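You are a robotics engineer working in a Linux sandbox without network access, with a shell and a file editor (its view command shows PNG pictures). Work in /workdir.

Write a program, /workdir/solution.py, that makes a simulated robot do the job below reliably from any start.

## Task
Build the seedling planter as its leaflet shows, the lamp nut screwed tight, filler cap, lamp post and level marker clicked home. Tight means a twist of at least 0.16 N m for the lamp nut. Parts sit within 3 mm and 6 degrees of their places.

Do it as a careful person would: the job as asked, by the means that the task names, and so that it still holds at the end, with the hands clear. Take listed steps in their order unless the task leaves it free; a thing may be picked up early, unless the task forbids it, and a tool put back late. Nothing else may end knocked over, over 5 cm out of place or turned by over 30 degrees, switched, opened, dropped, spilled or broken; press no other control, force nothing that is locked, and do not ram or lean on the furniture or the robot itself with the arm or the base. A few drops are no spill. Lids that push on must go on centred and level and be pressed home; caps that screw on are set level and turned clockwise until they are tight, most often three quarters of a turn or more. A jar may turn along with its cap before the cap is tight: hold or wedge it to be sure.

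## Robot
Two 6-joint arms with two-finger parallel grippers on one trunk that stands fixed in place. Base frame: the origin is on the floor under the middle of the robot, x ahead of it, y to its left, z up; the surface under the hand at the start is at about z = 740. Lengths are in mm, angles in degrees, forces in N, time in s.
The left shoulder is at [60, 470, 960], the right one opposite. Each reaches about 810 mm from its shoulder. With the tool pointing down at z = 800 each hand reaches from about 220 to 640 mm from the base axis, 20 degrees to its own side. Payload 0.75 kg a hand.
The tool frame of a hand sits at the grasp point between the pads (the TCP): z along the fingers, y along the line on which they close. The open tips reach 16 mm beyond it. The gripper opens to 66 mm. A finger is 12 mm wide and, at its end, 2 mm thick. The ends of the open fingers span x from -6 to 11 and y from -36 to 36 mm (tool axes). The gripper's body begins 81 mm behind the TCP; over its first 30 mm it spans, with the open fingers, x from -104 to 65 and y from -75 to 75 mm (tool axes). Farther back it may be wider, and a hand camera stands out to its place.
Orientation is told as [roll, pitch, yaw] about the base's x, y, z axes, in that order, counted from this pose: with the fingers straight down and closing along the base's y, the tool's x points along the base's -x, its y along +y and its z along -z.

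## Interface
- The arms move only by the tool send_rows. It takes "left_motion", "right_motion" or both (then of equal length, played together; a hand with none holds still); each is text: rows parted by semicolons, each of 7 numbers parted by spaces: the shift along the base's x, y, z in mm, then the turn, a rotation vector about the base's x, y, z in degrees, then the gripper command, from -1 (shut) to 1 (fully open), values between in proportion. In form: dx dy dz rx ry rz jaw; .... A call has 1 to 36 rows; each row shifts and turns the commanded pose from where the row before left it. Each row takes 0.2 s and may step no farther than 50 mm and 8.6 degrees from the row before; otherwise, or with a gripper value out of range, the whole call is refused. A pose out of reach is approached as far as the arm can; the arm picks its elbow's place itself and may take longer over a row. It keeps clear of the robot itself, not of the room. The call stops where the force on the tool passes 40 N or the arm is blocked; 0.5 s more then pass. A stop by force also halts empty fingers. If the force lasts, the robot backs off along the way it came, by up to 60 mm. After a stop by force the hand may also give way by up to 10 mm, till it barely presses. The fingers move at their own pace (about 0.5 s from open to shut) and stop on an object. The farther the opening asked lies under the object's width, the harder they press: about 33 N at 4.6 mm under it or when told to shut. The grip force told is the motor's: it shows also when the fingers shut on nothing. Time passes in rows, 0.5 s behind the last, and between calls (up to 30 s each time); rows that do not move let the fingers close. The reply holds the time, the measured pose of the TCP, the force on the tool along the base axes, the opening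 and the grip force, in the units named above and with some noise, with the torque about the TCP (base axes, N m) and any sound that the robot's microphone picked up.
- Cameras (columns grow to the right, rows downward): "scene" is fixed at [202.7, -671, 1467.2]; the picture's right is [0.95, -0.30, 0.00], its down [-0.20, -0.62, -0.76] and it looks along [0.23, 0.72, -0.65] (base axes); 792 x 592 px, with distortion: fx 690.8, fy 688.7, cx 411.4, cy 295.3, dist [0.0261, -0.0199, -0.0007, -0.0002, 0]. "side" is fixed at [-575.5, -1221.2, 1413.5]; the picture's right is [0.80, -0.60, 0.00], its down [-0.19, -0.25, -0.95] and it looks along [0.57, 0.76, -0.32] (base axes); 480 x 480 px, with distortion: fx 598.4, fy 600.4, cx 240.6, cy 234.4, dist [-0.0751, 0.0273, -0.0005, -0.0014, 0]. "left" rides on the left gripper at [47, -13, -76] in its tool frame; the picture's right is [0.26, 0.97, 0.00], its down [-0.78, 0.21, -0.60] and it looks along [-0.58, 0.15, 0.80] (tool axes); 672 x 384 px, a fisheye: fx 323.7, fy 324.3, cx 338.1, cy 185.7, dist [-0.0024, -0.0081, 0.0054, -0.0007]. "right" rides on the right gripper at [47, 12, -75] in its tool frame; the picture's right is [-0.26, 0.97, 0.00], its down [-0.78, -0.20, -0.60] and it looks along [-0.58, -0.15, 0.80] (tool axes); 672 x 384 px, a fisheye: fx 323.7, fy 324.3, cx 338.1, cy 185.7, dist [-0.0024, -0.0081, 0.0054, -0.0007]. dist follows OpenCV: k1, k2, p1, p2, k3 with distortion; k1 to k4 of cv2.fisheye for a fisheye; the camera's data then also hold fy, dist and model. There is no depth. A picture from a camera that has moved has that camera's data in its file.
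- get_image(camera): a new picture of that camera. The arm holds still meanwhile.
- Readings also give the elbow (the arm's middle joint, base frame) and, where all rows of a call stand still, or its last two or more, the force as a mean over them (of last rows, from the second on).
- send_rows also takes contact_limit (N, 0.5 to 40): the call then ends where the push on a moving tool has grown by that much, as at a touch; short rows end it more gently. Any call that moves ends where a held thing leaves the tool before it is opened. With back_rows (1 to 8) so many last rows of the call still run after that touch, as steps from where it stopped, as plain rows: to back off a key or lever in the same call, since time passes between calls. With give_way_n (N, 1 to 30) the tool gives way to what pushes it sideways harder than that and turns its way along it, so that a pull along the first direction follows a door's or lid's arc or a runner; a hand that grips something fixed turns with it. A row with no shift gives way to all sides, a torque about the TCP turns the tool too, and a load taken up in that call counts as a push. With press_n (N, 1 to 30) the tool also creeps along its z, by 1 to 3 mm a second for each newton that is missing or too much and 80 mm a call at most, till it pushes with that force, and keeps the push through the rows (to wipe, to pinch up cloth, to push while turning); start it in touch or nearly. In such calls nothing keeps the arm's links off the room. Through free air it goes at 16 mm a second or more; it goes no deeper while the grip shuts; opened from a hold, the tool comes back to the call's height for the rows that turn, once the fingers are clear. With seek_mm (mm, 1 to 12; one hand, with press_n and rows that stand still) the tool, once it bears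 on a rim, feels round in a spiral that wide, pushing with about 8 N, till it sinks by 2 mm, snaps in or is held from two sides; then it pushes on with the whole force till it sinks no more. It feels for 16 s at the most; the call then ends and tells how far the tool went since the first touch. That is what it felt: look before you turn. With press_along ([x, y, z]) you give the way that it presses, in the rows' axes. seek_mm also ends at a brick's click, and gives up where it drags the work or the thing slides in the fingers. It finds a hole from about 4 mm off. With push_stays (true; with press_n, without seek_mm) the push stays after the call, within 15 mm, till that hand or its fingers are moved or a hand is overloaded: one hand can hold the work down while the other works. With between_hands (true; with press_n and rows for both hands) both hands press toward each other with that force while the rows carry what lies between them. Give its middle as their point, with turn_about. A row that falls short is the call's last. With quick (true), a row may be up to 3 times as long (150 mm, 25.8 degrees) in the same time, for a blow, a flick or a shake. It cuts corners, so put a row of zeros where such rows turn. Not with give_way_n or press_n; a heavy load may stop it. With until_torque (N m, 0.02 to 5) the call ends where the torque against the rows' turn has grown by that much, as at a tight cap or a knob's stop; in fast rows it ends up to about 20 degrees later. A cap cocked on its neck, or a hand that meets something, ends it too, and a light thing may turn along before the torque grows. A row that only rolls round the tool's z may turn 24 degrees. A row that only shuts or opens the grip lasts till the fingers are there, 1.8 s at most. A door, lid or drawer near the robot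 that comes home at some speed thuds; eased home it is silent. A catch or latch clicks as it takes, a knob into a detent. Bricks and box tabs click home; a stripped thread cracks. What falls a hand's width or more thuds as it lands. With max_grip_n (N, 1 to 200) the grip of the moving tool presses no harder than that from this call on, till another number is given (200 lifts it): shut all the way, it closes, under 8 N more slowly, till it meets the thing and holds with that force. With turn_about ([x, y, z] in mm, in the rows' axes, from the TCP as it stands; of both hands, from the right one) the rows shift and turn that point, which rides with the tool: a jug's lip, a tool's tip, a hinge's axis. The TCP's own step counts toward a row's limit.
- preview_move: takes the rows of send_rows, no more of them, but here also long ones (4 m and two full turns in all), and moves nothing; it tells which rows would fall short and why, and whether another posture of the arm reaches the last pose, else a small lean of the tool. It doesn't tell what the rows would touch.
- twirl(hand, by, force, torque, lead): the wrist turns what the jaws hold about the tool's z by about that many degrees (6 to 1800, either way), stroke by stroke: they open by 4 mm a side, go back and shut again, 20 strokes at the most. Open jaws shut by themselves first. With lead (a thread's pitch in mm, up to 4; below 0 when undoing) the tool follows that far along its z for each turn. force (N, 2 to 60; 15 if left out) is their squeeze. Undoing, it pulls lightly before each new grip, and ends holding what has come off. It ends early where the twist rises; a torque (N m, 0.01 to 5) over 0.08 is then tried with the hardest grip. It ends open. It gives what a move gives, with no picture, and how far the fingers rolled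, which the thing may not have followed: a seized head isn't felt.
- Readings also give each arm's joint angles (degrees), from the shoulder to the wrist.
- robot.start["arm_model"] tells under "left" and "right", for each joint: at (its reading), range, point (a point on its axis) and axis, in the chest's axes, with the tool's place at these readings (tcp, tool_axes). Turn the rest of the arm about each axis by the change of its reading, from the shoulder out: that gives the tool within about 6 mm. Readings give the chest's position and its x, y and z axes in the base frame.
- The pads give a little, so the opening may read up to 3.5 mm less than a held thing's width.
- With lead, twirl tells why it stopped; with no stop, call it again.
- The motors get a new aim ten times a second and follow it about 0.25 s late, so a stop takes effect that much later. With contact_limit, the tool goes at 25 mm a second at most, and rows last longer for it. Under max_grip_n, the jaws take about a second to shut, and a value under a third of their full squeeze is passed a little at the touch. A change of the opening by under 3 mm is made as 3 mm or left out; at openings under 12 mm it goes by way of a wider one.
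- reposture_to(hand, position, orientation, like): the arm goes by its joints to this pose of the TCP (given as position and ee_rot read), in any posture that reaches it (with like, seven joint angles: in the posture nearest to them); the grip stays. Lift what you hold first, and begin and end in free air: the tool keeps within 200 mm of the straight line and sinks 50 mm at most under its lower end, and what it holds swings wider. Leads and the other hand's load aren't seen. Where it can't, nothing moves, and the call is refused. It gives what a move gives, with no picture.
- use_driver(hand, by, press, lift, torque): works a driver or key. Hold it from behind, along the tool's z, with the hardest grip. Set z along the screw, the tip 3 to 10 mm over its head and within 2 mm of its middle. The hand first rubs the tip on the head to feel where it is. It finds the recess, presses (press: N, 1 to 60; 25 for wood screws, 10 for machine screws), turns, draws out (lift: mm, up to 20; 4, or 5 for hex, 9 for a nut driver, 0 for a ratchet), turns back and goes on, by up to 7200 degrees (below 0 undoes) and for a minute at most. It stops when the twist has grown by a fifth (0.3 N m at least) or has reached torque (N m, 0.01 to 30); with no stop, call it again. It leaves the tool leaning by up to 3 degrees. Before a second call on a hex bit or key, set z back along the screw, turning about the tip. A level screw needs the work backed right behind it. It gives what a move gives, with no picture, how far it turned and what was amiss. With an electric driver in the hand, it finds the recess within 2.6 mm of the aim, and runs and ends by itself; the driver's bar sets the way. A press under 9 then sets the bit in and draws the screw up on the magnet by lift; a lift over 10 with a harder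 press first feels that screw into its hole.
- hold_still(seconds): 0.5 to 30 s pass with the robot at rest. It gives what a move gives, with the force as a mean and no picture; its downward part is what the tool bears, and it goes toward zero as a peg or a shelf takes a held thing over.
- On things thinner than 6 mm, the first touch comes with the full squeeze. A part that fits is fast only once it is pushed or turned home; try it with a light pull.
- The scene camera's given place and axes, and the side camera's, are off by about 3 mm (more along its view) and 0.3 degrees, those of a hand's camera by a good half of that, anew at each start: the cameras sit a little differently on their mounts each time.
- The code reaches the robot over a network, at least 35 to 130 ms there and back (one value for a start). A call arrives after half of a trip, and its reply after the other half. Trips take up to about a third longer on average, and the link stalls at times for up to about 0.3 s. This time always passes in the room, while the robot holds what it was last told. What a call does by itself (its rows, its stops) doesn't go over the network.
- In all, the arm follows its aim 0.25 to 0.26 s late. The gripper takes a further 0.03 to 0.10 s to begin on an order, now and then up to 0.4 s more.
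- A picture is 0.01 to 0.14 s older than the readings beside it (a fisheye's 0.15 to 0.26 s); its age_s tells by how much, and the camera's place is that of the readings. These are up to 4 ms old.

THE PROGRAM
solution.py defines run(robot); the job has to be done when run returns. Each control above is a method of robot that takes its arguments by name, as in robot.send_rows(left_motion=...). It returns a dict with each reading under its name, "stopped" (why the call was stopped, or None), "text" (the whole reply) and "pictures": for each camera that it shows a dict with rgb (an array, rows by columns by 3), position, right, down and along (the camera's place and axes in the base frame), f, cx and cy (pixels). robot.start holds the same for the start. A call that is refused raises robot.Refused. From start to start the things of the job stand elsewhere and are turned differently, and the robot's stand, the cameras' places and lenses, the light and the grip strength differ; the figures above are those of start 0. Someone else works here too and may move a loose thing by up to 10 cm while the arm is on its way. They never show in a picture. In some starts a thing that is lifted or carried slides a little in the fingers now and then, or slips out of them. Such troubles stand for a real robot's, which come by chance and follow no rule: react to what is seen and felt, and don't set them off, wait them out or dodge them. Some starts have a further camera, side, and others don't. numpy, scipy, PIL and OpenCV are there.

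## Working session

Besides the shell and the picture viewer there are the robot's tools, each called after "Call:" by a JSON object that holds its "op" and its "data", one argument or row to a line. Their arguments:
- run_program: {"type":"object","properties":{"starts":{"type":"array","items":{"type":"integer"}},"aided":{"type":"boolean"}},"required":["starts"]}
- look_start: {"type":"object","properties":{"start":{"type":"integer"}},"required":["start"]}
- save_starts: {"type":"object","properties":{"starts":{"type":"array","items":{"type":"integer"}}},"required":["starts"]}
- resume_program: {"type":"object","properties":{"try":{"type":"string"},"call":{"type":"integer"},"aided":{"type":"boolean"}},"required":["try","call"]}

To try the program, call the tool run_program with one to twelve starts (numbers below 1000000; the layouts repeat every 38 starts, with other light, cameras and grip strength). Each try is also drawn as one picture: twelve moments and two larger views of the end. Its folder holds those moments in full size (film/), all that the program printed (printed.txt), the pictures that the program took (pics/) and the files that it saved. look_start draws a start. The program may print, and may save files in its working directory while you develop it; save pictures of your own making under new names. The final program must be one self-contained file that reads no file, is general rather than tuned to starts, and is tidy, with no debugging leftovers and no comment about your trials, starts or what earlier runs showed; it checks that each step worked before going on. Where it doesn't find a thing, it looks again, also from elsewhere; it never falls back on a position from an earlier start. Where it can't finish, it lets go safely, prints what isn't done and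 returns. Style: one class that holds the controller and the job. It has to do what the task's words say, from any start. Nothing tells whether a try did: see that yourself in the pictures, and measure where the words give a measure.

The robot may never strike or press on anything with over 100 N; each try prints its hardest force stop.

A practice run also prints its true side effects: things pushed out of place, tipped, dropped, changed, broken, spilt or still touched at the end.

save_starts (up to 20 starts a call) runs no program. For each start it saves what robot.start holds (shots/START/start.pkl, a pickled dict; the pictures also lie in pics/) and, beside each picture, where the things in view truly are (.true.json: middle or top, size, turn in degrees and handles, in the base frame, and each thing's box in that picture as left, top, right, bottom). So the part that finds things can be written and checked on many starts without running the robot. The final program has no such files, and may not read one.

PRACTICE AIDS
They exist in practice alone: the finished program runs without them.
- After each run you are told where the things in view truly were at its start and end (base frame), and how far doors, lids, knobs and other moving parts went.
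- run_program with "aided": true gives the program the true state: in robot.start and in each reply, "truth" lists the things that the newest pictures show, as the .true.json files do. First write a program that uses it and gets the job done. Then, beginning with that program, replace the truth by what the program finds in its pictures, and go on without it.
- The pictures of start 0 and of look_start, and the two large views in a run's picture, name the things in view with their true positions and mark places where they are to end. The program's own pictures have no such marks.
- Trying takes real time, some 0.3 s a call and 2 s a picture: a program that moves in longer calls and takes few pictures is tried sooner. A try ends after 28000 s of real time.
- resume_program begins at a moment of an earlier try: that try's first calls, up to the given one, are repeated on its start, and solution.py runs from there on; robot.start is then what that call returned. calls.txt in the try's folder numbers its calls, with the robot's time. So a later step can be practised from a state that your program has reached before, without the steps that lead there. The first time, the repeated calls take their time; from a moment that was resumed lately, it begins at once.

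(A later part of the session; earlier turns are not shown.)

```bash
cd /workdir && ls && ls runs runs/006_start1 runs/006_start1/pics | head -120
```

```text
__pycache__
ba.py
dev.py
geo.py
kin.py
models.py
pics
runs
shots
solution.py
start0
v
vis.py
runs:
003_start1
004_start1
005_start1
006_start1

runs/006_start1:
calls.txt
film
film.png
log.pkl
pics
printed.txt
solution.py

runs/006_start1/pics:
000_left.json
000_left.png
000_right.json
000_right.png
000_scene.json
000_scene.png
000_side.json
000_side.png
003_left.json
003_left.png
006_left.json
006_left.png
008_left.json
008_left.png
010_left.json
010_left.png
013_left.json
013_left.png
017_left.json
017_left.png
020_left.json
020_left.png
025_left.json
025_left.png
027_left.json
027_left.png
032_left.json
032_left.png
037_left.json
037_left.png
042_left.json
042_left.png
047_left.json
047_left.png
052_left.json
052_left.png
056_right.json
056_right.png
058_right.json
058_right.png
060_right.json
060_right.png
065_right.json
065_right.png
070_right.json
070_right.png
072_right.json
072_right.png
074_right.json
074_right.png
079_right.json
079_right.png
082_right.json
082_right.png
086_right.json
086_right.png
091_right.json
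091_right.png
096_right.json
096_right.png
100_right.json
100_right.png
105_right.json
105_right.png
110_right.json
110_right.png
115_right.json
115_right.png
119_right.json
119_right.png
124_right.json
124_right.png
129_right.json
129_right.png
131_right.json
131_right.png
133_right.json
133_right.png
135_right.json
135_right.png
136_scene.json
136_scene.png
```

```bash
cd /workdir && cat geo.py && cat models.py
```

```text
import cv2
import numpy as np
from types import SimpleNamespace as Bag
from scipy.spatial.transform import Rotation

TABLE = 740.0

def turn(v):
    """Rotation matrix of a rotation vector (radians)."""
    x, y, z = v
    angle = (x * x + y * y + z * z) ** 0.5
    if angle < 1e-12:
        return np.eye(3)
    k = np.array([[0, -z, y], [z, 0, -x], [-y, x, 0]]) / angle
    return np.eye(3) + np.sin(angle) * k + (1 - np.cos(angle)) * k @ k

def rotvec(R):
    return Rotation.from_matrix(R).as_rotvec()

def frame(p=(0, 0, 0), R=None):
    T = np.eye(4)
    T[:3, 3] = p
    if R is not None:
        T[:3, :3] = R
    return T

def upright(x, y, z=TABLE, yaw=0.0):
    return frame((x, y, z), turn((0, 0, np.radians(yaw))))

def nudge(v):
    return frame(v[:3], turn(v[3:]))

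def inverse(T):
    return frame(-T[:3, :3].T @ T[:3, 3], T[:3, :3].T)

def apply(T, P):
    return np.asarray(P, float) @ T[:3, :3].T + T[:3, 3]

def unit(v):
    return v / (np.linalg.norm(v, axis=-1, keepdims=True) + 1e-12)

def yaw_of(T):
    return np.degrees(np.arctan2(T[1, 0], T[0, 0]))

def wrap(angle, period=360.0):
    return (angle + period / 2) % period - period / 2

def box(x, y, z, colour, bevel=0.0):
    """A block, or with colour None a cut-out, from its spans along the three axes."""
    lo, hi = np.array([x, y, z], float).T
    return Bag(lo=lo, hi=hi, colour=colour, bevel=bevel, profile=None)

def lathe(profile, colour, at=(0, 0), bevel=0.0):
    """A round body, or with colour None a bore, from (radius, height) pairs that rise."""
    profile = np.array(profile, float)
    r = profile[:, 0].max()
    return Bag(lo=np.array([at[0] - r, at[1] - r, profile[0, 1]]), hi=np.array([at[0] + r, at[1] + r, profile[-1, 1]]),
               colour=colour, bevel=bevel, profile=profile, at=np.array(at, float))

def rod(radius, z, colour, at=(0, 0), bevel=0.0):
    return lathe([(radius, z[0]), (radius, z[1])], colour, at, bevel)

def filled(parts, P):
    """For each point the number (from 1) of the part that it lies in, else 0."""
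    out = np.zeros(P.shape[:-1], int)
    x, y, z = P[..., 0], P[..., 1], P[..., 2]
    for i, part in enumerate(parts):
        hit = (z > part.lo[2]) & (z < part.hi[2]) & (x > part.lo[0]) & (x < part.hi[0]) & (y > part.lo[1]) & (y < part.hi[1])
        if part.profile is not None:
            hit[hit] = np.hypot(x[hit] - part.at[0], y[hit] - part.at[1]) < np.interp(z[hit], part.profile[:, 1], part.profile[:, 0])
        out[hit] = i + 1 if part.colour else 0
    return out

def raw_edges(part, like):
    """Points along a part's edges: place, and the outward normals of the two faces that meet there."""
    rows = []
    if part.profile is None:
        for a in range(3):
            b, c = (a + 1) % 3, (a + 2) % 3
            length = like.hi[a] - like.lo[a]
            n = int(np.clip(length / 2.5, 2, 12 + length / 8))
            margin = min((0.8 + like.bevel) / length, 0.4)
            for sb in (-1, 1):
                for sc in (-1, 1):
                    row = np.zeros((n, 3, 3))
                    row[:, 0, a] = part.lo[a] + np.linspace(margin, 1 - margin, n) * (part.hi[a] - part.lo[a])
                    row[:, 0, b] = part.hi[b] if sb > 0 else part.lo[b]
                    row[:, 0, c] = part.hi[c] if sc > 0 else part.lo[c]
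                    row[:, 1, b], row[:, 2, c] = sb, sc
                    rows.append(row)
        return np.concatenate(rows)
    def normals(p):
        d = np.diff(np.vstack([[0, p[0, 1]], p, [0, p[-1, 1]]]), axis=0)
        return unit(np.c_[d[:, 1], -d[:, 0]])
    face, plain = normals(part.profile), normals(like.profile)
    for i, (r, z) in enumerate(part.profile):
        if plain[i] @ plain[i + 1] < 0.75:
            t = np.linspace(0, 2 * np.pi, int(np.clip(like.profile[i, 0] * 2.5, 16, 44)), endpoint=False)
            c, s, one = np.cos(t), np.sin(t), np.ones(len(t))
            rows.append(np.stack([np.c_[part.at[0] + r * c, part.at[1] + r * s, z * one]]
                                 + [np.c_[n[0] * c, n[0] * s, n[1] * one] for n in face[i:i + 2]], 1))
    return np.concatenate(rows) if rows else np.zeros((0, 3, 3))

def raw_flanks(part, like):
    """Points along a round part's profile: axis x, y, radius, height, normal's radial and upward share."""
    rows = [np.zeros((0, 6))]
    if part.profile is not None and part.colour:
        for i in range(len(part.profile) - 1):
            a, d, plain = part.profile[i], part.profile[i + 1] - part.profile[i], like.profile[i + 1] - like.profile[i]
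            if plain[1] > 1.0:
                n = max(int(np.hypot(*plain) / 2.2), 1)
                along = a + ((np.arange(n) + 0.5) / n)[:, None] * d
                rows.append(np.c_[np.tile(part.at, (n, 1)), along, np.tile(unit(np.array([d[1], -d[0]])), (n, 1))])
    return np.concatenate(rows)

def shape(*parts, like=None, above=-1.0):
    """A thing's model: its parts, and those of their edges and flanks that lie on its surface."""
    base = like.parts if like else parts
    raw = [raw_edges(p, q) for p, q in zip(parts, base)]
    E = np.concatenate(raw)
    owner = np.repeat(np.arange(len(parts)), [len(r) for r in raw])
    raw = [raw_flanks(p, q) for p, q in zip(parts, base)]
    F = np.concatenate(raw)
    f_owner = np.repeat(np.arange(len(parts)), [len(r) for r in raw])
    if like:
        keep, signs, stuff, convex = like.memo
    else:
        quadrants = np.array([(-1, -1), (-1, 1), (1, -1), (1, 1)])
        inside = filled(parts, E[:, None, 0] + 0.3 * (quadrants[:, :1] * E[:, None, 1] + quadrants[:, 1:] * E[:, None, 2]))
        count = (inside > 0).sum(1)
        colours = np.array([''] + [p.colour or '' for p in parts])[inside]
        mixed = np.array([len(set(c) - {''}) > 1 for c in colours])
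        keep = ((count == 1) | ((count == 3) & mixed)) & (E[:, 0, 2] > above)
        convex = count[keep] == 1
        signs = np.where(convex[:, None], -quadrants[inside[keep].argmax(1)], quadrants[inside[keep].argmin(1)])
        stuff = inside[keep].max(1) - 1
    E, owner = E[keep], owner[keep]
    solid = [p for p in parts if p.colour]
    return Bag(parts=parts, lo=np.min([p.lo for p in solid], 0), hi=np.max([p.hi for p in solid], 0),
               P=E[:, 0], n1=E[:, 1] * signs[:, :1], n2=E[:, 2] * signs[:, 1:], convex=convex, stuff=stuff,
               bevel=np.array([p.bevel for p in parts])[owner] * convex, flanks=F, flank_stuff=f_owner,
               memo=(keep, signs, stuff, convex))

def contour(model, eye):
    """The model's edges as seen from eye (its own frame), hidden ones included."""
    view = unit(eye - model.P)
    a, b = (model.n1 * view).sum(1), (model.n2 * view).sum(1)
    outline = (a * b < 0) & model.convex
    across = unit(np.cross(np.cross(model.n1, model.n2), view))
    middle = unit(model.n1 + model.n2)
    across *= np.where((across * middle).sum(1) < 0, -1, 1)[:, None]
    bulge = np.where(outline[:, None], across, middle)
    P = model.P + model.bevel[:, None] * (bulge - model.n1 - model.n2)
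    seen = outline | (np.minimum(a, b) > 0.06)
    x, y, r, z, nr, nz = np.tile(model.flanks, (2, 1)).T
    cos = (r + nz / nr * (z - eye[2])) / (np.hypot(eye[0] - x, eye[1] - y) + 1e-6)
    t = np.arctan2(eye[1] - y, eye[0] - x) + np.arccos(np.clip(cos, -1, 1)) * np.repeat([-1, 1], len(model.flanks))
    c, s = np.cos(t), np.sin(t)
    return Bag(P=np.vstack([P, np.c_[x + r * c, y + r * s, z]]), across=np.vstack([across, np.c_[nr * c, nr * s, nz]]),
               lift=np.vstack([np.where(outline[:, None], across, middle) + middle * model.bevel[:, None] * 0.85, np.c_[nr * c, nr * s, nz]]),
               outline=np.r_[outline, np.ones(len(x), bool)], seen=np.r_[seen, abs(cos) < 0.97],
               stuff=np.r_[model.stuff, np.tile(model.flank_stuff, 2)])

def pierced(model, A, B):
    """For the lines from the points A to B: the first part of the model that each meets (from 1), else 0."""
    d = B - A + 1e-9
    t0, t1 = (model.lo - A) / d, (model.hi - A) / d
    near = np.clip(np.minimum(t0, t1).max(1), 0, 1)
    far = np.clip(np.maximum(t0, t1).min(1), 0, 1)
    hit = np.flatnonzero(far > near)
    out = np.zeros(len(A), int)
    if len(hit):
        n = int(np.clip((model.hi - model.lo).max() / 2, 20, 56))
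        t = near[hit, None] + (far - near)[hit, None] * ((np.arange(n) + 0.5) / n) ** 1.3
        inside = filled(model.parts, A[hit, None] + t[..., None] * d[hit, None])
        out[hit] = inside[np.arange(len(hit)), (inside > 0).argmax(1)]
    return out

def project(pic, P):
    """Pixels of points given in the camera's frame."""
    k = pic.dist
    if pic.fisheye:
        r = np.hypot(P[..., 0], P[..., 1]) + 1e-9
        t = np.minimum(np.arctan2(r, P[..., 2]), 1.6)
        t2 = t * t
        return P[..., :2] * (t * (1 + t2 * (k[0] + t2 * (k[1] + t2 * (k[2] + t2 * k[3])))) / r)[..., None] * pic.focal + pic.centre
    x, y = P[..., 0] / P[..., 2], P[..., 1] / P[..., 2]
    r2 = np.minimum(x * x + y * y, 1.5)
    g = 1 + r2 * (k[0] + r2 * (k[1] + r2 * k[4]))
    return np.stack([x * g + 2 * k[2] * x * y + k[3] * (r2 + 2 * x * x),
                     y * g + k[2] * (r2 + 2 * y * y) + 2 * k[3] * x * y], -1) * pic.focal + pic.centre

def rays(pic, uv):
    """Unit rays of pixels, in the camera's frame."""
    uv = np.asarray(uv, float).reshape(-1, 2)
    m = (uv - pic.centre) / pic.focal
    for _ in range(5):
        t = np.linalg.norm(m, axis=1, keepdims=True) + 1e-9
        P = np.c_[m * np.sin(t) / t, np.cos(t)] if pic.fisheye else np.c_[m, np.ones(len(m))]
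        m = m + (uv - project(pic, P)) / pic.focal
    return unit(P)

def picture(data):
    """A camera's reply as a Bag: lens, told pose and the colours on a log scale."""
    u, _, v = np.linalg.svd(np.array([data['right'], data['down'], data['along']], float).T)
    rgb = np.asarray(data['rgb'])
    return Bag(rgb=rgb, focal=np.array([data['f'], data.get('fy', data['f'])]), centre=np.array([data['cx'], data['cy']]),
               dist=np.array(data.get('dist', np.zeros(5))), fisheye=data.get('model') == 'fisheye', told=frame(data['position'], u @ v),
               smooth=cv2.GaussianBlur(rgb.astype(np.float32), (0, 0), 0.7), free=np.ones(rgb.shape[:2], bool))

MOUNT = frame((47.23, -12.4, -75.65), Rotation.from_matrix(
    [[0.256, -0.7758, -0.5767], [0.9667, 0.2054, 0.1527], [0, -0.5966, 0.8025]]).as_matrix())
MOUNTS = {'left': MOUNT, 'right': np.diag([1, -1, 1, 1.0]) @ MOUNT @ np.diag([-1, 1, 1, 1.0])}
FINGER = [np.array([(-1.2, 0, 16), (9, 0, 16.3), (-1.2, 2.4, 16), (8.5, 2.4, 16), (-28, 7.5, -60), (22, 6, -47), (21.5, 26, -45),
                    (-28, 26, -60), (22, 6, -66), (22, 26, -66)], float),
          np.array([(x, y, z) for y in (4.5, 25.5) for x, z in ((22, -43), (29, -46), (32, -51), (31, -57), (24, -61), (22, -72), (0, -66))], float)]

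def hull_mask(pic, P, mask):
    """Paints the outline of the convex body with the corners P (camera's frame) into mask."""
    t = np.linspace(0, 1, 7)[:, None, None]
    for a in range(len(P)):
        lines = project(pic, P[a] + t * (P - P[a]))
        for b in range(a + 1, len(P)):
            for c in range(b + 1, len(P)):
                side = project(pic, P[b] + t[1:-1, 0] * (P[c] - P[b]))
                cv2.fillPoly(mask, [np.vstack([lines[:, b], side, lines[::-1, c]]).round().astype(np.int32)], 1)

def mask_fingers(pic, mount, gap):
    mask = np.zeros(pic.rgb.shape[:2], np.uint8)
    for side in (1, -1):
        for corners in FINGER:
            hull_mask(pic, apply(inverse(mount), (corners + [0, gap / 2, 0]) * [1, side, 1]), mask)
    v, u = np.indices(mask.shape)
    mask[np.hypot(u - pic.centre[0], v - pic.centre[1]) > 345] = 1
    pic.free = cv2.dilate(mask, np.ones((7, 7), np.uint8)) == 0

def visible_edges(pic, camera, model, pose, others=()):
    """The edges of a model at pose that the camera sees; others are (model, pose) pairs that may hide them."""
    eye = apply(inverse(pose), camera[:3, 3])
    c = contour(model, eye)
    to_camera = inverse(camera) @ pose
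    uv = project(pic, apply(to_camera, c.P))
    h, w = pic.free.shape
    i = np.flatnonzero(c.seen & (uv[:, 0] > 3) & (uv[:, 0] < w - 4) & (uv[:, 1] > 3) & (uv[:, 1] < h - 4))
    i = i[pic.free[uv[i, 1].round().astype(int), uv[i, 0].round().astype(int)]]
    start = c.P + 0.6 * c.lift
    i = i[pierced(model, start[i], eye) == 0]
    for other, place in others:
        there = inverse(place) @ pose
        i = i[pierced(other, apply(there, start[i]), apply(there, eye)) == 0]
    P, across = c.P[i], c.across[i]
    along = project(pic, apply(to_camera, P + 0.1 * np.cross(across, unit(eye - P)))) - uv[i]
    normal = unit(np.c_[-along[:, 1], along[:, 0]])
    normal *= np.sign(((project(pic, apply(to_camera, P + 0.1 * across)) - uv[i]) * normal).sum(1))[:, None]
    behind = pierced(model, start[i], start[i] + 300 * unit(P - eye))
    colours = np.array([''] + [p.colour or '' for p in model.parts])
    colour = colours[c.stuff[i] + 1]
    return Bag(index=i, P=P, uv=uv[i], normal=normal, colour=colour, outline=c.outline[i],
               border=c.outline[i] & (colours[behind] != colour))
from geo import *
D=dict(dz0=7,dz1=10.5,hx1=35,hx2=105,hy=-22,hr=17.5,sx=105,sy=30,sr=5.2,nx=-105,ny=30,nr=13.2,ni=10.1,nz=23,fx=26,fy0=14,fy1=26,fz=33.5,fb=1.5,dl=145,dw=59,
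 pr0=13.6,pr1=17.4,pz1=32,pr2=20.2,pz2=41,pi=15,pb=.3,gr0=11.8,gr1=14.9,gz=49.5,
 tl=145,tw=59,tz=62,tb=2,til=141,tiw=55,tf=4,tib=1,kx=19,ky=97,kz=62,kh=10.5,khy=78,kb=1.5,
 qx=-35,qy=20,qa=20,qb=16,qw=2.5,qz=10,ox=105,oy=30,oo=19,oi=16,oz=10,
 ux=17,uy=13,uz=30,ub=1.5,ur=6,uh=50,uo=0,lr=15,lz=14,ls=3.2,lh=85,lb=1,cr=17,cz=14,cb=1,mr=8,mz=16,mb=1)
def build(D,like=None):
    d=Bag(**D);P={}
    P['deck']=[box((-d.dl,d.dl),(-d.dw,d.dw),(d.dz0,d.dz1),'white'),box((-d.fx,d.fx),(d.fy0,d.fy1),(d.dz1-1,d.fz),'white',d.fb),rod(d.nr,(d.dz1-1,d.nz),'white',(d.nx,d.ny)),rod(d.ni,(d.dz0,d.nz),None,(d.nx,d.ny)),
       rod(d.sr,(d.dz0,d.dz1),None,(d.sx,d.sy))]+[rod(d.hr,(d.dz0,d.dz1),None,(x,d.hy)) for x in(-d.hx2,-d.hx1,d.hx1,d.hx2)]
    P['pot']=[lathe([(d.pr0,0),(d.pr1,d.pz1)],'black'),rod(d.pr2,(d.pz1,d.pz2),'black',bevel=d.pb),lathe([(12,3),(d.pi,d.pz2)],None)]
    P['plug']=[lathe([(d.gr0,0),(d.gr1,d.gz)],'brown')]
    P['trough']=[box((-d.tl,d.tl),(-d.tw,d.tw),(0,d.tz),'green',d.tb),box((-d.kx,d.kx),(d.tw-2,d.ky),(0,d.kz),'green',d.kb),box((-d.til,d.til),(-d.tiw,d.tiw),(d.tf,d.tz),None,d.tib),box((-d.kh,d.kh),(d.khy-d.kh,d.khy+d.kh),(20,d.kz),None),
       box((d.qx-d.qa,d.qx+d.qa),(d.qy-d.qb,d.qy+d.qb),(d.tf,d.qz),'black'),box((d.qx-d.qa+d.qw,d.qx+d.qa-d.qw),(d.qy-d.qb+d.qw,d.qy+d.qb-d.qw),(d.tf,d.qz),None),
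       rod(d.oo,(d.tf,d.oz),'black',(d.ox,d.oy)),rod(d.oi,(d.tf,d.oz),None,(d.ox,d.oy))]
    P['pump']=[box((-d.ux,d.ux),(-d.uy,d.uy),(0,d.uz),'black',d.ub),rod(d.ur,(d.uz,d.uh),'blue',(d.uo,0))]
    P['float']=[rod(d.lr,(0,d.lz),'white',bevel=d.lb),rod(d.ls,(d.lz,d.lh),'white')]
    P['cap']=[rod(d.cr,(0,d.cz),'blue',bevel=d.cb)]
    P['marker']=[rod(d.mr,(0,d.mz),'red',bevel=d.mb)]
    return {k:shape(*p,like=like[k] if like else None,above={'deck':9}.get(k,-1)) for k,p in P.items()}
```

```bash
cd /workdir && cat ba.py && cat kin.py && cat dev.py && cat v/b2.py && cat v/m.py v/z.py
```

```text
"""offline bundle adjustment of dims, thing poses and camera poses"""
import sys;sys.path.insert(0,'/workdir')
from geo import *
import pickle,kin
np.set_printoptions(precision=2,suppress=True,linewidth=220)
def profiles(pic,uv,n,S):
    s=np.arange(-S-1,S+1.01,.5);t=np.c_[-n[:,1],n[:,0]];pr=0
    for k in(-1.2,0,1.2):
        g=(uv[:,None]+k*t[:,None]+s[None,:,None]*n[:,None]).astype(np.float32)
        pr=pr+cv2.remap(pic.smooth,g[...,0],g[...,1],cv2.INTER_CUBIC,borderMode=cv2.BORDER_REPLICATE)/3
    return s[2:-2],(pr[:,4:]-pr[:,:-4])/2,pr[:,2:-2]
def measure(pic,e,S,thr=1.5):
    if len(e.uv)==0: return np.zeros(0),np.zeros(0)
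    s,g,pr=profiles(pic,e.uv,e.normal,S)
    m=np.sqrt((g**2).mean(2)+3*(g-g.mean(2,keepdims=True)).var(2))
    pk=(m[:,1:-1]>=m[:,:-2])&(m[:,1:-1]>m[:,2:])
    sc=pk*np.minimum(m[:,1:-1],12)**.7*np.exp(-.5*(s[1:-1]/(.6*S))**2)
    lum=g.mean(2)[:,1:-1]
    sc*=np.where((e.border&(e.colour=='white'))[:,None]&(lum>0)|(e.border&(e.colour=='black'))[:,None]&(lum<0),.3,1)
    j=sc.argmax(1)+1;a=np.arange(len(j));y0,y1,y2=m[a,j-1],m[a,j],m[a,j+1]
    o=s[j]+.5*np.clip(.5*(y0-y2)/(y0-2*y1+y2-1e-9),-1,1)
    return o,(sc.max(1)>0)*(y1>thr)*np.minimum(y1/8,1)*np.where(e.outline,1,.6)
def draw(pic,cam,things,scale=2,gamma=.7,crop=None):
    im=cv2.resize((255*(pic.rgb[:,:,::-1]/255.)**gamma).astype(np.uint8),None,fx=scale,fy=scale,interpolation=cv2.INTER_CUBIC)
    for i,(m,T) in enumerate(things):
        e=visible_edges(pic,cam,m,T,[t for k,t in enumerate(things) if k!=i])
        for u,b in zip((e.uv+.5)*scale-.5,e.border): cv2.circle(im,tuple(int(round(a)) for a in u),1,(0,0,255) if b else (0,255,255),-1)
    if crop: im=im[crop[1]*scale:crop[3]*scale,crop[0]*scale:crop[2]*scale]
    return im
def coarse(pic,cam,things,R=40):
    g=cv2.GaussianBlur(np.log(pic.smooth+20),(0,0),1.5);gx=cv2.Sobel(g,-1,1,0)/8;gy=cv2.Sobel(g,-1,0,1)/8
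    O=np.stack([cv2.GaussianBlur(np.minimum(np.sqrt(((gx*np.cos(a)+gy*np.sin(a))**2).mean(2)),.04)*pic.free,(0,0),1.5).astype(np.float32) for a in np.arange(8)*np.pi/8])
    es=[(visible_edges(pic,cam,m,T),T) for m,T in things];P=np.vstack([apply(T,e.P[e.border]) for e,T in es]);n=np.vstack([e.normal[e.border] for e,T in es])
    if len(P)<20: return cam
    k=np.round(np.arctan2(n[:,1],n[:,0])/np.pi*8).astype(int)%8
    rng=np.random.default_rng(0);sel=rng.permutation(len(P))[:300];P,k=P[sel],k[sel]
    uv=project(pic,apply(inverse(cam),P));Jm=np.stack([(project(pic,apply(inverse(cam@nudge(d*1e-4)),P))-uv)/1e-4 for d in np.eye(6)],-1)
    mu=np.zeros(6);C=np.diag((np.array([4,4,4,.03,.03,.03])*R/40)**2)
    for it in range(7):
        X=rng.multivariate_normal(mu,C,2000);U=(uv+np.einsum('nij,sj->sni',Jm,X)).round().astype(int)
        sc=O[k,U[...,1].clip(0,O.shape[1]-1),U[...,0].clip(0,O.shape[2]-1)].sum(1);el=X[np.argsort(-sc)[:40]];mu=el.mean(0);C=np.cov(el.T)*1.3+C*.05
    return cam@nudge(mu)
def load(run,mounts=None):
    log=pickle.load(open(run+'/log.pkl','rb'));out=[]
    for l in log:
        if l['tag']=='pic':
            p=picture(l['pic']);p.h=l['h'];p.r=l['r'];p.cam=p.told.copy()
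            if p.h in MOUNTS:
                p.mount=MOUNTS[p.h]@nudge(mounts[p.h]);mask_fingers(p,p.mount,l['r'][p.h+'_finger_gap'])
            out.append(p)
    return log,out
def bundle(pics,D,build,things,free,schedule=(6,4,3,2,2),camsig=(20,.1),verbose=True,thr=1.5,fixcam=False):
    """things: list of Bag(kind,T,sig(6)); free: dict dim->sigma"""
    names=list(free);D0=dict(D);T0=[t.T.copy() for t in things]
    for S in schedule:
        M=build(D);nd=len(names);nt=6*len(things);N=nd+nt+6*len(pics);H=np.zeros((N,N));b=np.zeros(N)
        Md=[]
        for nme in names:
            m2=build({**D,nme:D[nme]+.02},M);Md.append({k:m for k,m in m2.items() if any(np.any(p.lo!=q.lo) or np.any(p.hi!=q.hi) or p.bevel!=q.bevel or (p.profile is not None and np.any(p.profile!=q.profile)) for p,q in zip(m.parts,M[k].parts))})
        stat={}
        for ip,p in enumerate(pics):
            p.n=0
            for it,t in enumerate(things):
                if getattr(t,'pics',None) is not None and ip not in t.pics: continue
                e=visible_edges(p,p.cam,M[t.kind],t.T,[(M[o.kind],o.T) for o in things if o is not t and np.linalg.norm(o.T[:3,3]-t.T[:3,3])<330])
                if len(e.uv)<3: continue
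                o,w=measure(p,e,S,thr);A=inverse(p.cam)@t.T
                f=lambda A,P:((project(p,apply(A,P))-e.uv)*e.normal).sum(1)
                eye=apply(inverse(t.T),p.cam[:3,3]);cols=[];idx=[]
                for k in range(nd):
                    if t.kind in Md[k]: cols.append(np.clip(f(A,contour(Md[k][t.kind],eye).P[e.index])/.02,-20,20));idx.append(k)
                for k,d in enumerate(np.eye(6)*1e-4):
                    cols.append(f(A@nudge(d),e.P)/1e-4);idx.append(nd+6*it+k)
                    cols.append(f(inverse(nudge(d))@A,e.P)/1e-4);idx.append(nd+nt+6*ip+k)
                Jm=np.array(cols).T;ww=w/(1+(o/(S/3))**2)**2/.4**2
                H[np.ix_(idx,idx)]+=Jm.T@(Jm*ww[:,None]);b[idx]+=Jm.T@(ww*o);stat.setdefault(t.kind,[]).append(o[w>0]);p.n+=((abs(o)<.7)&(w>0)).sum()
        for k,nme in enumerate(names): H[k,k]+=1/free[nme]**2;b[k]+=(D0[nme]-D[nme])/free[nme]**2
        for it,t in enumerate(things):
            s=slice(nd+6*it,nd+6*it+6);E=inverse(t.T)@T0[it];H[s,s]+=np.diag(1/np.array(t.sig)**2);b[s]+=np.r_[E[:3,3],rotvec(E[:3,:3])]/np.array(t.sig)**2
        for ip,p in enumerate(pics):
            s=slice(nd+nt+6*ip,nd+nt+6*ip+6);sg=np.repeat(camsig,3)*(1e-6 if fixcam else 1);E=inverse(p.cam)@getattr(p,'prior',p.told);H[s,s]+=np.diag(1/sg**2)
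            if not fixcam: b[s]+=np.r_[E[:3,3],rotvec(E[:3,:3])]/sg**2
        C=np.linalg.inv(H);x=C@b
        for k,nme in enumerate(names): D[nme]+=x[k]
        for it,t in enumerate(things): t.T=t.T@nudge(x[nd+6*it:nd+6*it+6])
        for ip,p in enumerate(pics): s=slice(nd+nt+6*ip,nd+nt+6*ip+6);p.cam=p.cam@nudge(x[s]);p.cov=C[s,s]
    if verbose:
        print({k:round(float(np.median(abs(np.concatenate(v)))),2) for k,v in stat.items()})
        print(', '.join('%s=%.2f'%(n,D[n])+('(%.2f)'%C[k,k]**.5 if C[k,k]>.01 else '') for k,n in enumerate(names)))
import numpy as np
from scipy.spatial.transform import Rotation as Rot
R0=np.diag([-1.,1,-1])
J=[0,1,3,4,5,6]
def rv(v):
    v=np.asarray(v,float);t=np.linalg.norm(v)
    if t<1e-12: return np.eye(3)
    k=v/t;K=np.array([[0,-k[2],k[1]],[k[2],0,-k[0]],[-k[1],k[0],0]])
    return np.eye(3)+np.sin(t)*K+(1-np.cos(t))*K@K
def lg(R): return Rot.from_matrix(R).as_rotvec()
def eul(e): return Rot.from_euler('xyz',e,degrees=True).as_matrix()@R0
class Arm:
    def __init__(s,m,chest=(0,0,960)):
        s.at=np.array(m['at'])[J];s.pt=np.array(m['point'])[J]+chest;s.ax=np.array(m['axis'])[J];s.ax/=np.linalg.norm(s.ax,axis=1)[:,None]
        s.tcp=np.array(m['tcp'])+chest;u,_,v=np.linalg.svd(np.array(m['tool_axes']).T);s.R=u@v;s.rng=np.array(m['range'])[J]
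    def fk(s,q,full=False):
        R=np.eye(3);t=np.zeros(3);P=[];A=[]
        for i in range(6):
            P.append(R@s.pt[i]+t);A.append(R@s.ax[i])
            r=rv(s.ax[i]*np.radians(q[i]-s.at[i]))
            t=t+R@(s.pt[i]-r@s.pt[i]);R=R@r
        p=R@s.tcp+t
        if full: return p,R@s.R,np.array(P),np.array(A)
        return p,R@s.R
    def jac(s,q):
        p,R,P,A=s.fk(q,True)
        return np.vstack([np.cross(A,p-P).T,A.T])
    def ik(s,p,R,q):
        q=np.array(q,float)
        for i in range(50):
            p0,R0_=s.fk(q);e=np.r_[p-p0,200*lg(R@R0_.T)]
            if np.linalg.norm(e)<1e-3: break
            Jm=s.jac(q)*np.array([1,1,1,200,200,200])[:,None]
            d=np.degrees(np.linalg.solve(Jm.T@Jm+1*np.eye(6),Jm.T@e));q+=d*min(1,15/abs(d).max())
        return q,np.linalg.norm(e)
import sys;sys.path.insert(0,'/workdir')
from kin import *
import pickle
class Dev:
    def __init__(s,robot):
        s.robot=robot;s.r=robot.start;s.log=[dict(tag='start',r=robot.start)]
        s.A={h:Arm(robot.start['arm_model'][h]) for h in('left','right')}
        s.cmd={h:(np.array(robot.start[h+'_position']),eul(robot.start[h+'_ee_rot'])) for h in s.A}
        s.jaw={h:1 for h in s.A}
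    def q(s,h): return np.array(s.r[h+'_joint angles'])[J]
    def go(s,h,p,R,jaw=None,n=None,hold=0,speed=35,**kw):
        if jaw is not None: s.jaw[h]=jaw
        p0,R0_=s.cmd[h];d=np.round(np.array(p)-p0,3);w=np.degrees(lg(R@R0_.T))
        n=n or int(max(np.linalg.norm(d)/speed,np.linalg.norm(w)/8))+1
        rows=[list(d/n)+list(w/n)+[s.jaw[h]]]*n+[[0]*6+[s.jaw[h]]]*hold
        s.r=r=s.robot.send_rows(**{h+'_motion':';'.join(' '.join('%.4f'%v for v in w) for w in rows)},**kw)
        s.cmd[h]=(np.array(p,float),R)
        s.log.append(dict(tag='go',h=h,cmd=s.cmd[h],r=r))
        if r['stopped']: print('STOP',h,p,r['stopped'],r[h+'_position'],r[h+'_ee_rot'])
        return r
    def goq(s,h,q,**kw): return s.go(h,*s.A[h].fk(q),**kw)
    def pic(s,c):
        r=s.robot.get_image(camera=c);s.log.append(dict(tag='pic',h=c,pic=r['pictures'][c],r=s.r));return r
    def save(s): pickle.dump(s.log,open('log.pkl','wb'))
def ypose(yaw,tilt=0,roll=0): return rv([0,0,np.radians(yaw)])@rv([0,-np.radians(tilt),0])@rv([np.radians(roll),0,0])@R0
import sys;sys.path.insert(0,'/workdir')
from ba import *
from models import *
X=np.load('v/mounts.npy')
log,pics=load('runs/005_start1',{'left':X[2],'right':X[3]})
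_,things,cams=pickle.load(open('v/b1.pkl','rb'))
for p,c in zip(pics,cams): p.cam=c[0]
bundle(pics,D,build,things,{k:3 for k in 'dz1 hx1 hx2 hy hr sx sy sr nx ny nr ni nz fx fy0 fy1 fz dw pr0 pr1 pz1 pr2 pi gr0 gr1 gz'.split()},(4,3,3,2,2,1.5,1.5))
print([t.T[:2,3] for t in things])
pickle.dump((D,things,[(p.cam,p.told,p.cov,p.n,p.mount,p.r) for p in pics]),open('v/b2.pkl','wb'))
A=kin.Arm(log[0]['r']['arm_model']['left'])
for p in pics:
    T=p.cam@inverse(p.mount);q=np.array(p.r['left_joint angles'])[kin.J]
    qr,_=A.ik(np.array(p.r['left_position']),kin.eul(p.r['left_ee_rot']),q);qt,_=A.ik(T[:3,3],T[:3,:3],q)
    print(qr.round(0),'dq',qt-qr,'dp',T[:3,3]-p.r['left_position'],np.degrees(rotvec(T[:3,:3]@kin.eul(p.r['left_ee_rot']).T)),p.n)
import sys,cv2,numpy as np
def montage(files,out,cols=2,scale=1,gamma=1.0):
    ims=[]
    for f in files:
        im=cv2.imread(f) if isinstance(f,str) else f
        if scale!=1: im=cv2.resize(im,None,fx=scale,fy=scale,interpolation=cv2.INTER_CUBIC if scale>1 else cv2.INTER_AREA)
        if gamma!=1: im=(255*(im/255.)**gamma).astype(np.uint8)
        if isinstance(f,str): cv2.putText(im,f.split('/')[-1][:-4],(5,15),0,.5,(0,255,255),1)
        ims.append(im)
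    h=max(i.shape[0] for i in ims);w=max(i.shape[1] for i in ims)
    ims=[cv2.copyMakeBorder(i,0,h-i.shape[0],0,w-i.shape[1],0) for i in ims]
    while len(ims)%cols: ims.append(np.zeros_like(ims[0]))
    cv2.imwrite(out,np.vstack([np.hstack(ims[i:i+cols]) for i in range(0,len(ims),cols)]))
if __name__=='__main__':
    montage(sys.argv[5:],sys.argv[1],int(sys.argv[2]),float(sys.argv[3]),float(sys.argv[4]))
import sys,cv2,numpy as np
def zoom(f,x0,y0,x1,y1,s,gamma=.8,grid=20):
    im=cv2.imread(f) if isinstance(f,str) else f
    im=cv2.resize(im[y0:y1,x0:x1],None,fx=s,fy=s,interpolation=cv2.INTER_CUBIC)
    im=(255*(im/255.)**gamma).astype(np.uint8)
    if grid:
        for x in range((x0//grid+1)*grid,x1,grid):
            X=int((x-x0+.5)*s);cv2.line(im,(X,0),(X,8),(0,255,255));cv2.putText(im,str(x),(X-12,20),0,.4,(0,255,255))
        for y in range((y0//grid+1)*grid,y1,grid):
            Y=int((y-y0+.5)*s);cv2.line(im,(0,Y),(8,Y),(0,255,255));cv2.putText(im,str(y),(10,Y+4),0,.4,(0,255,255))
    return im
if __name__=='__main__':
    a=sys.argv
    cv2.imwrite(a[1],zoom(a[2],*map(int,a[3:7]),float(a[7]),float(a[8]) if len(a)>8 else .8))
```

```bash
cd /workdir && cat runs/006_start1/solution.py && P=runs/006_start1/pics && python v/m.py v/a.png 3 1 .7 $P/003_left.png $P/006_left.png $P/008_left.png $P/010_left.png $P/013_left.png $P/017_left.png $P/020_left.png $P/025_left.png $P/027_left.png $P/032_left.png $P/037_left.png $P/042_left.png
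```

```text
import sys;sys.path.insert(0,'/workdir')
from dev import *
def run(robot):
    d=Dev(robot)
    def look(h,t,dist,yaw,tilt=0,ahead=20):
        R=ypose(yaw,tilt);f=np.array([np.cos(np.radians(yaw)),np.sin(np.radians(yaw)),0])
        a=np.radians(tilt+ahead);cam=np.array(t,float)-dist*(f*np.sin(a)-np.array([0,0,np.cos(a)]));p=cam-R@[47,0,-76]
        qq,e=d.A[h].ik(p,R,d.q(h))
        if e>.1 or qq[2]<22: print('skip',t,yaw,tilt,p);return
        if np.linalg.norm(p-d.cmd[h][0])>60 and min(p[2],d.cmd[h][0][2])<870:
            d.go(h,np.r_[d.cmd[h][0][:2],max(880,d.cmd[h][0][2])],d.cmd[h][1]);d.go(h,np.r_[p[:2],max(880,p[2])],R)
        d.go(h,p,R,hold=1);d.pic(h);print(len([l for l in d.log if l['tag']=='pic'])-1,h,t,yaw,tilt,p.round())
    d.go('right',[300,-300,1000],ypose(0))
    h='left'
    look(h,(570,80,760),230,-40,10);look(h,(570,36,760),230,-40,25);look(h,(600,-60,750),260,-50,25);look(h,(650,30,800),200,-35,30,25)
    look(h,(570,100,760),230,-90,0);look(h,(540,100,760),260,0,15)
    look(h,(397,163,760),150,-40,0);look(h,(397,163,760),170,-100,15,30);look(h,(397,163,760),170,30,0,35);look(h,(413,79,770),200,-40,20,35);look(h,(413,79,770),190,-90,0,25)
    look(h,(405,10,750),160,-10,10,30);look(h,(405,10,750),200,-100,20,35)
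    look(h,(548,278,750),230,-30,35,35);look(h,(548,278,750),230,30,25,40)
    d.go(h,[300,300,1000],ypose(0))
    h='right'
    look(h,(570,-60,760),230,40,15);look(h,(570,0,760),260,45,25);look(h,(640,20,800),240,45,30,25)
    look(h,(430,-100,750),150,40,0);look(h,(400,-150,750),150,0,20,35);look(h,(380,-150,750),150,60,0,20);look(h,(430,-100,750),160,80,20,35)
    look(h,(540,-170,750),230,0,0);look(h,(540,-170,750),230,80,0);look(h,(540,-200,750),230,80,25,35);look(h,(550,-260,750),150,30,0,15);look(h,(550,-260,750),160,0,20,35);look(h,(550,-230,750),200,-60,0,30)
    look(h,(416,-371,760),150,0,0,15);look(h,(416,-371,760),150,0,15,35);look(h,(567,-377,760),160,10,35,35);look(h,(338,-269,760),140,60,0,25)
    look(h,(690,-290,830),200,15,35,35);look(h,(690,-290,900),170,15,35,35);look(h,(690,-290,860),220,45,25,35);look(h,(690,-290,860),220,-10,25,35);look(h,(690,-290,900),220,15,15,20)
    d.pic('scene')
    d.save()
```

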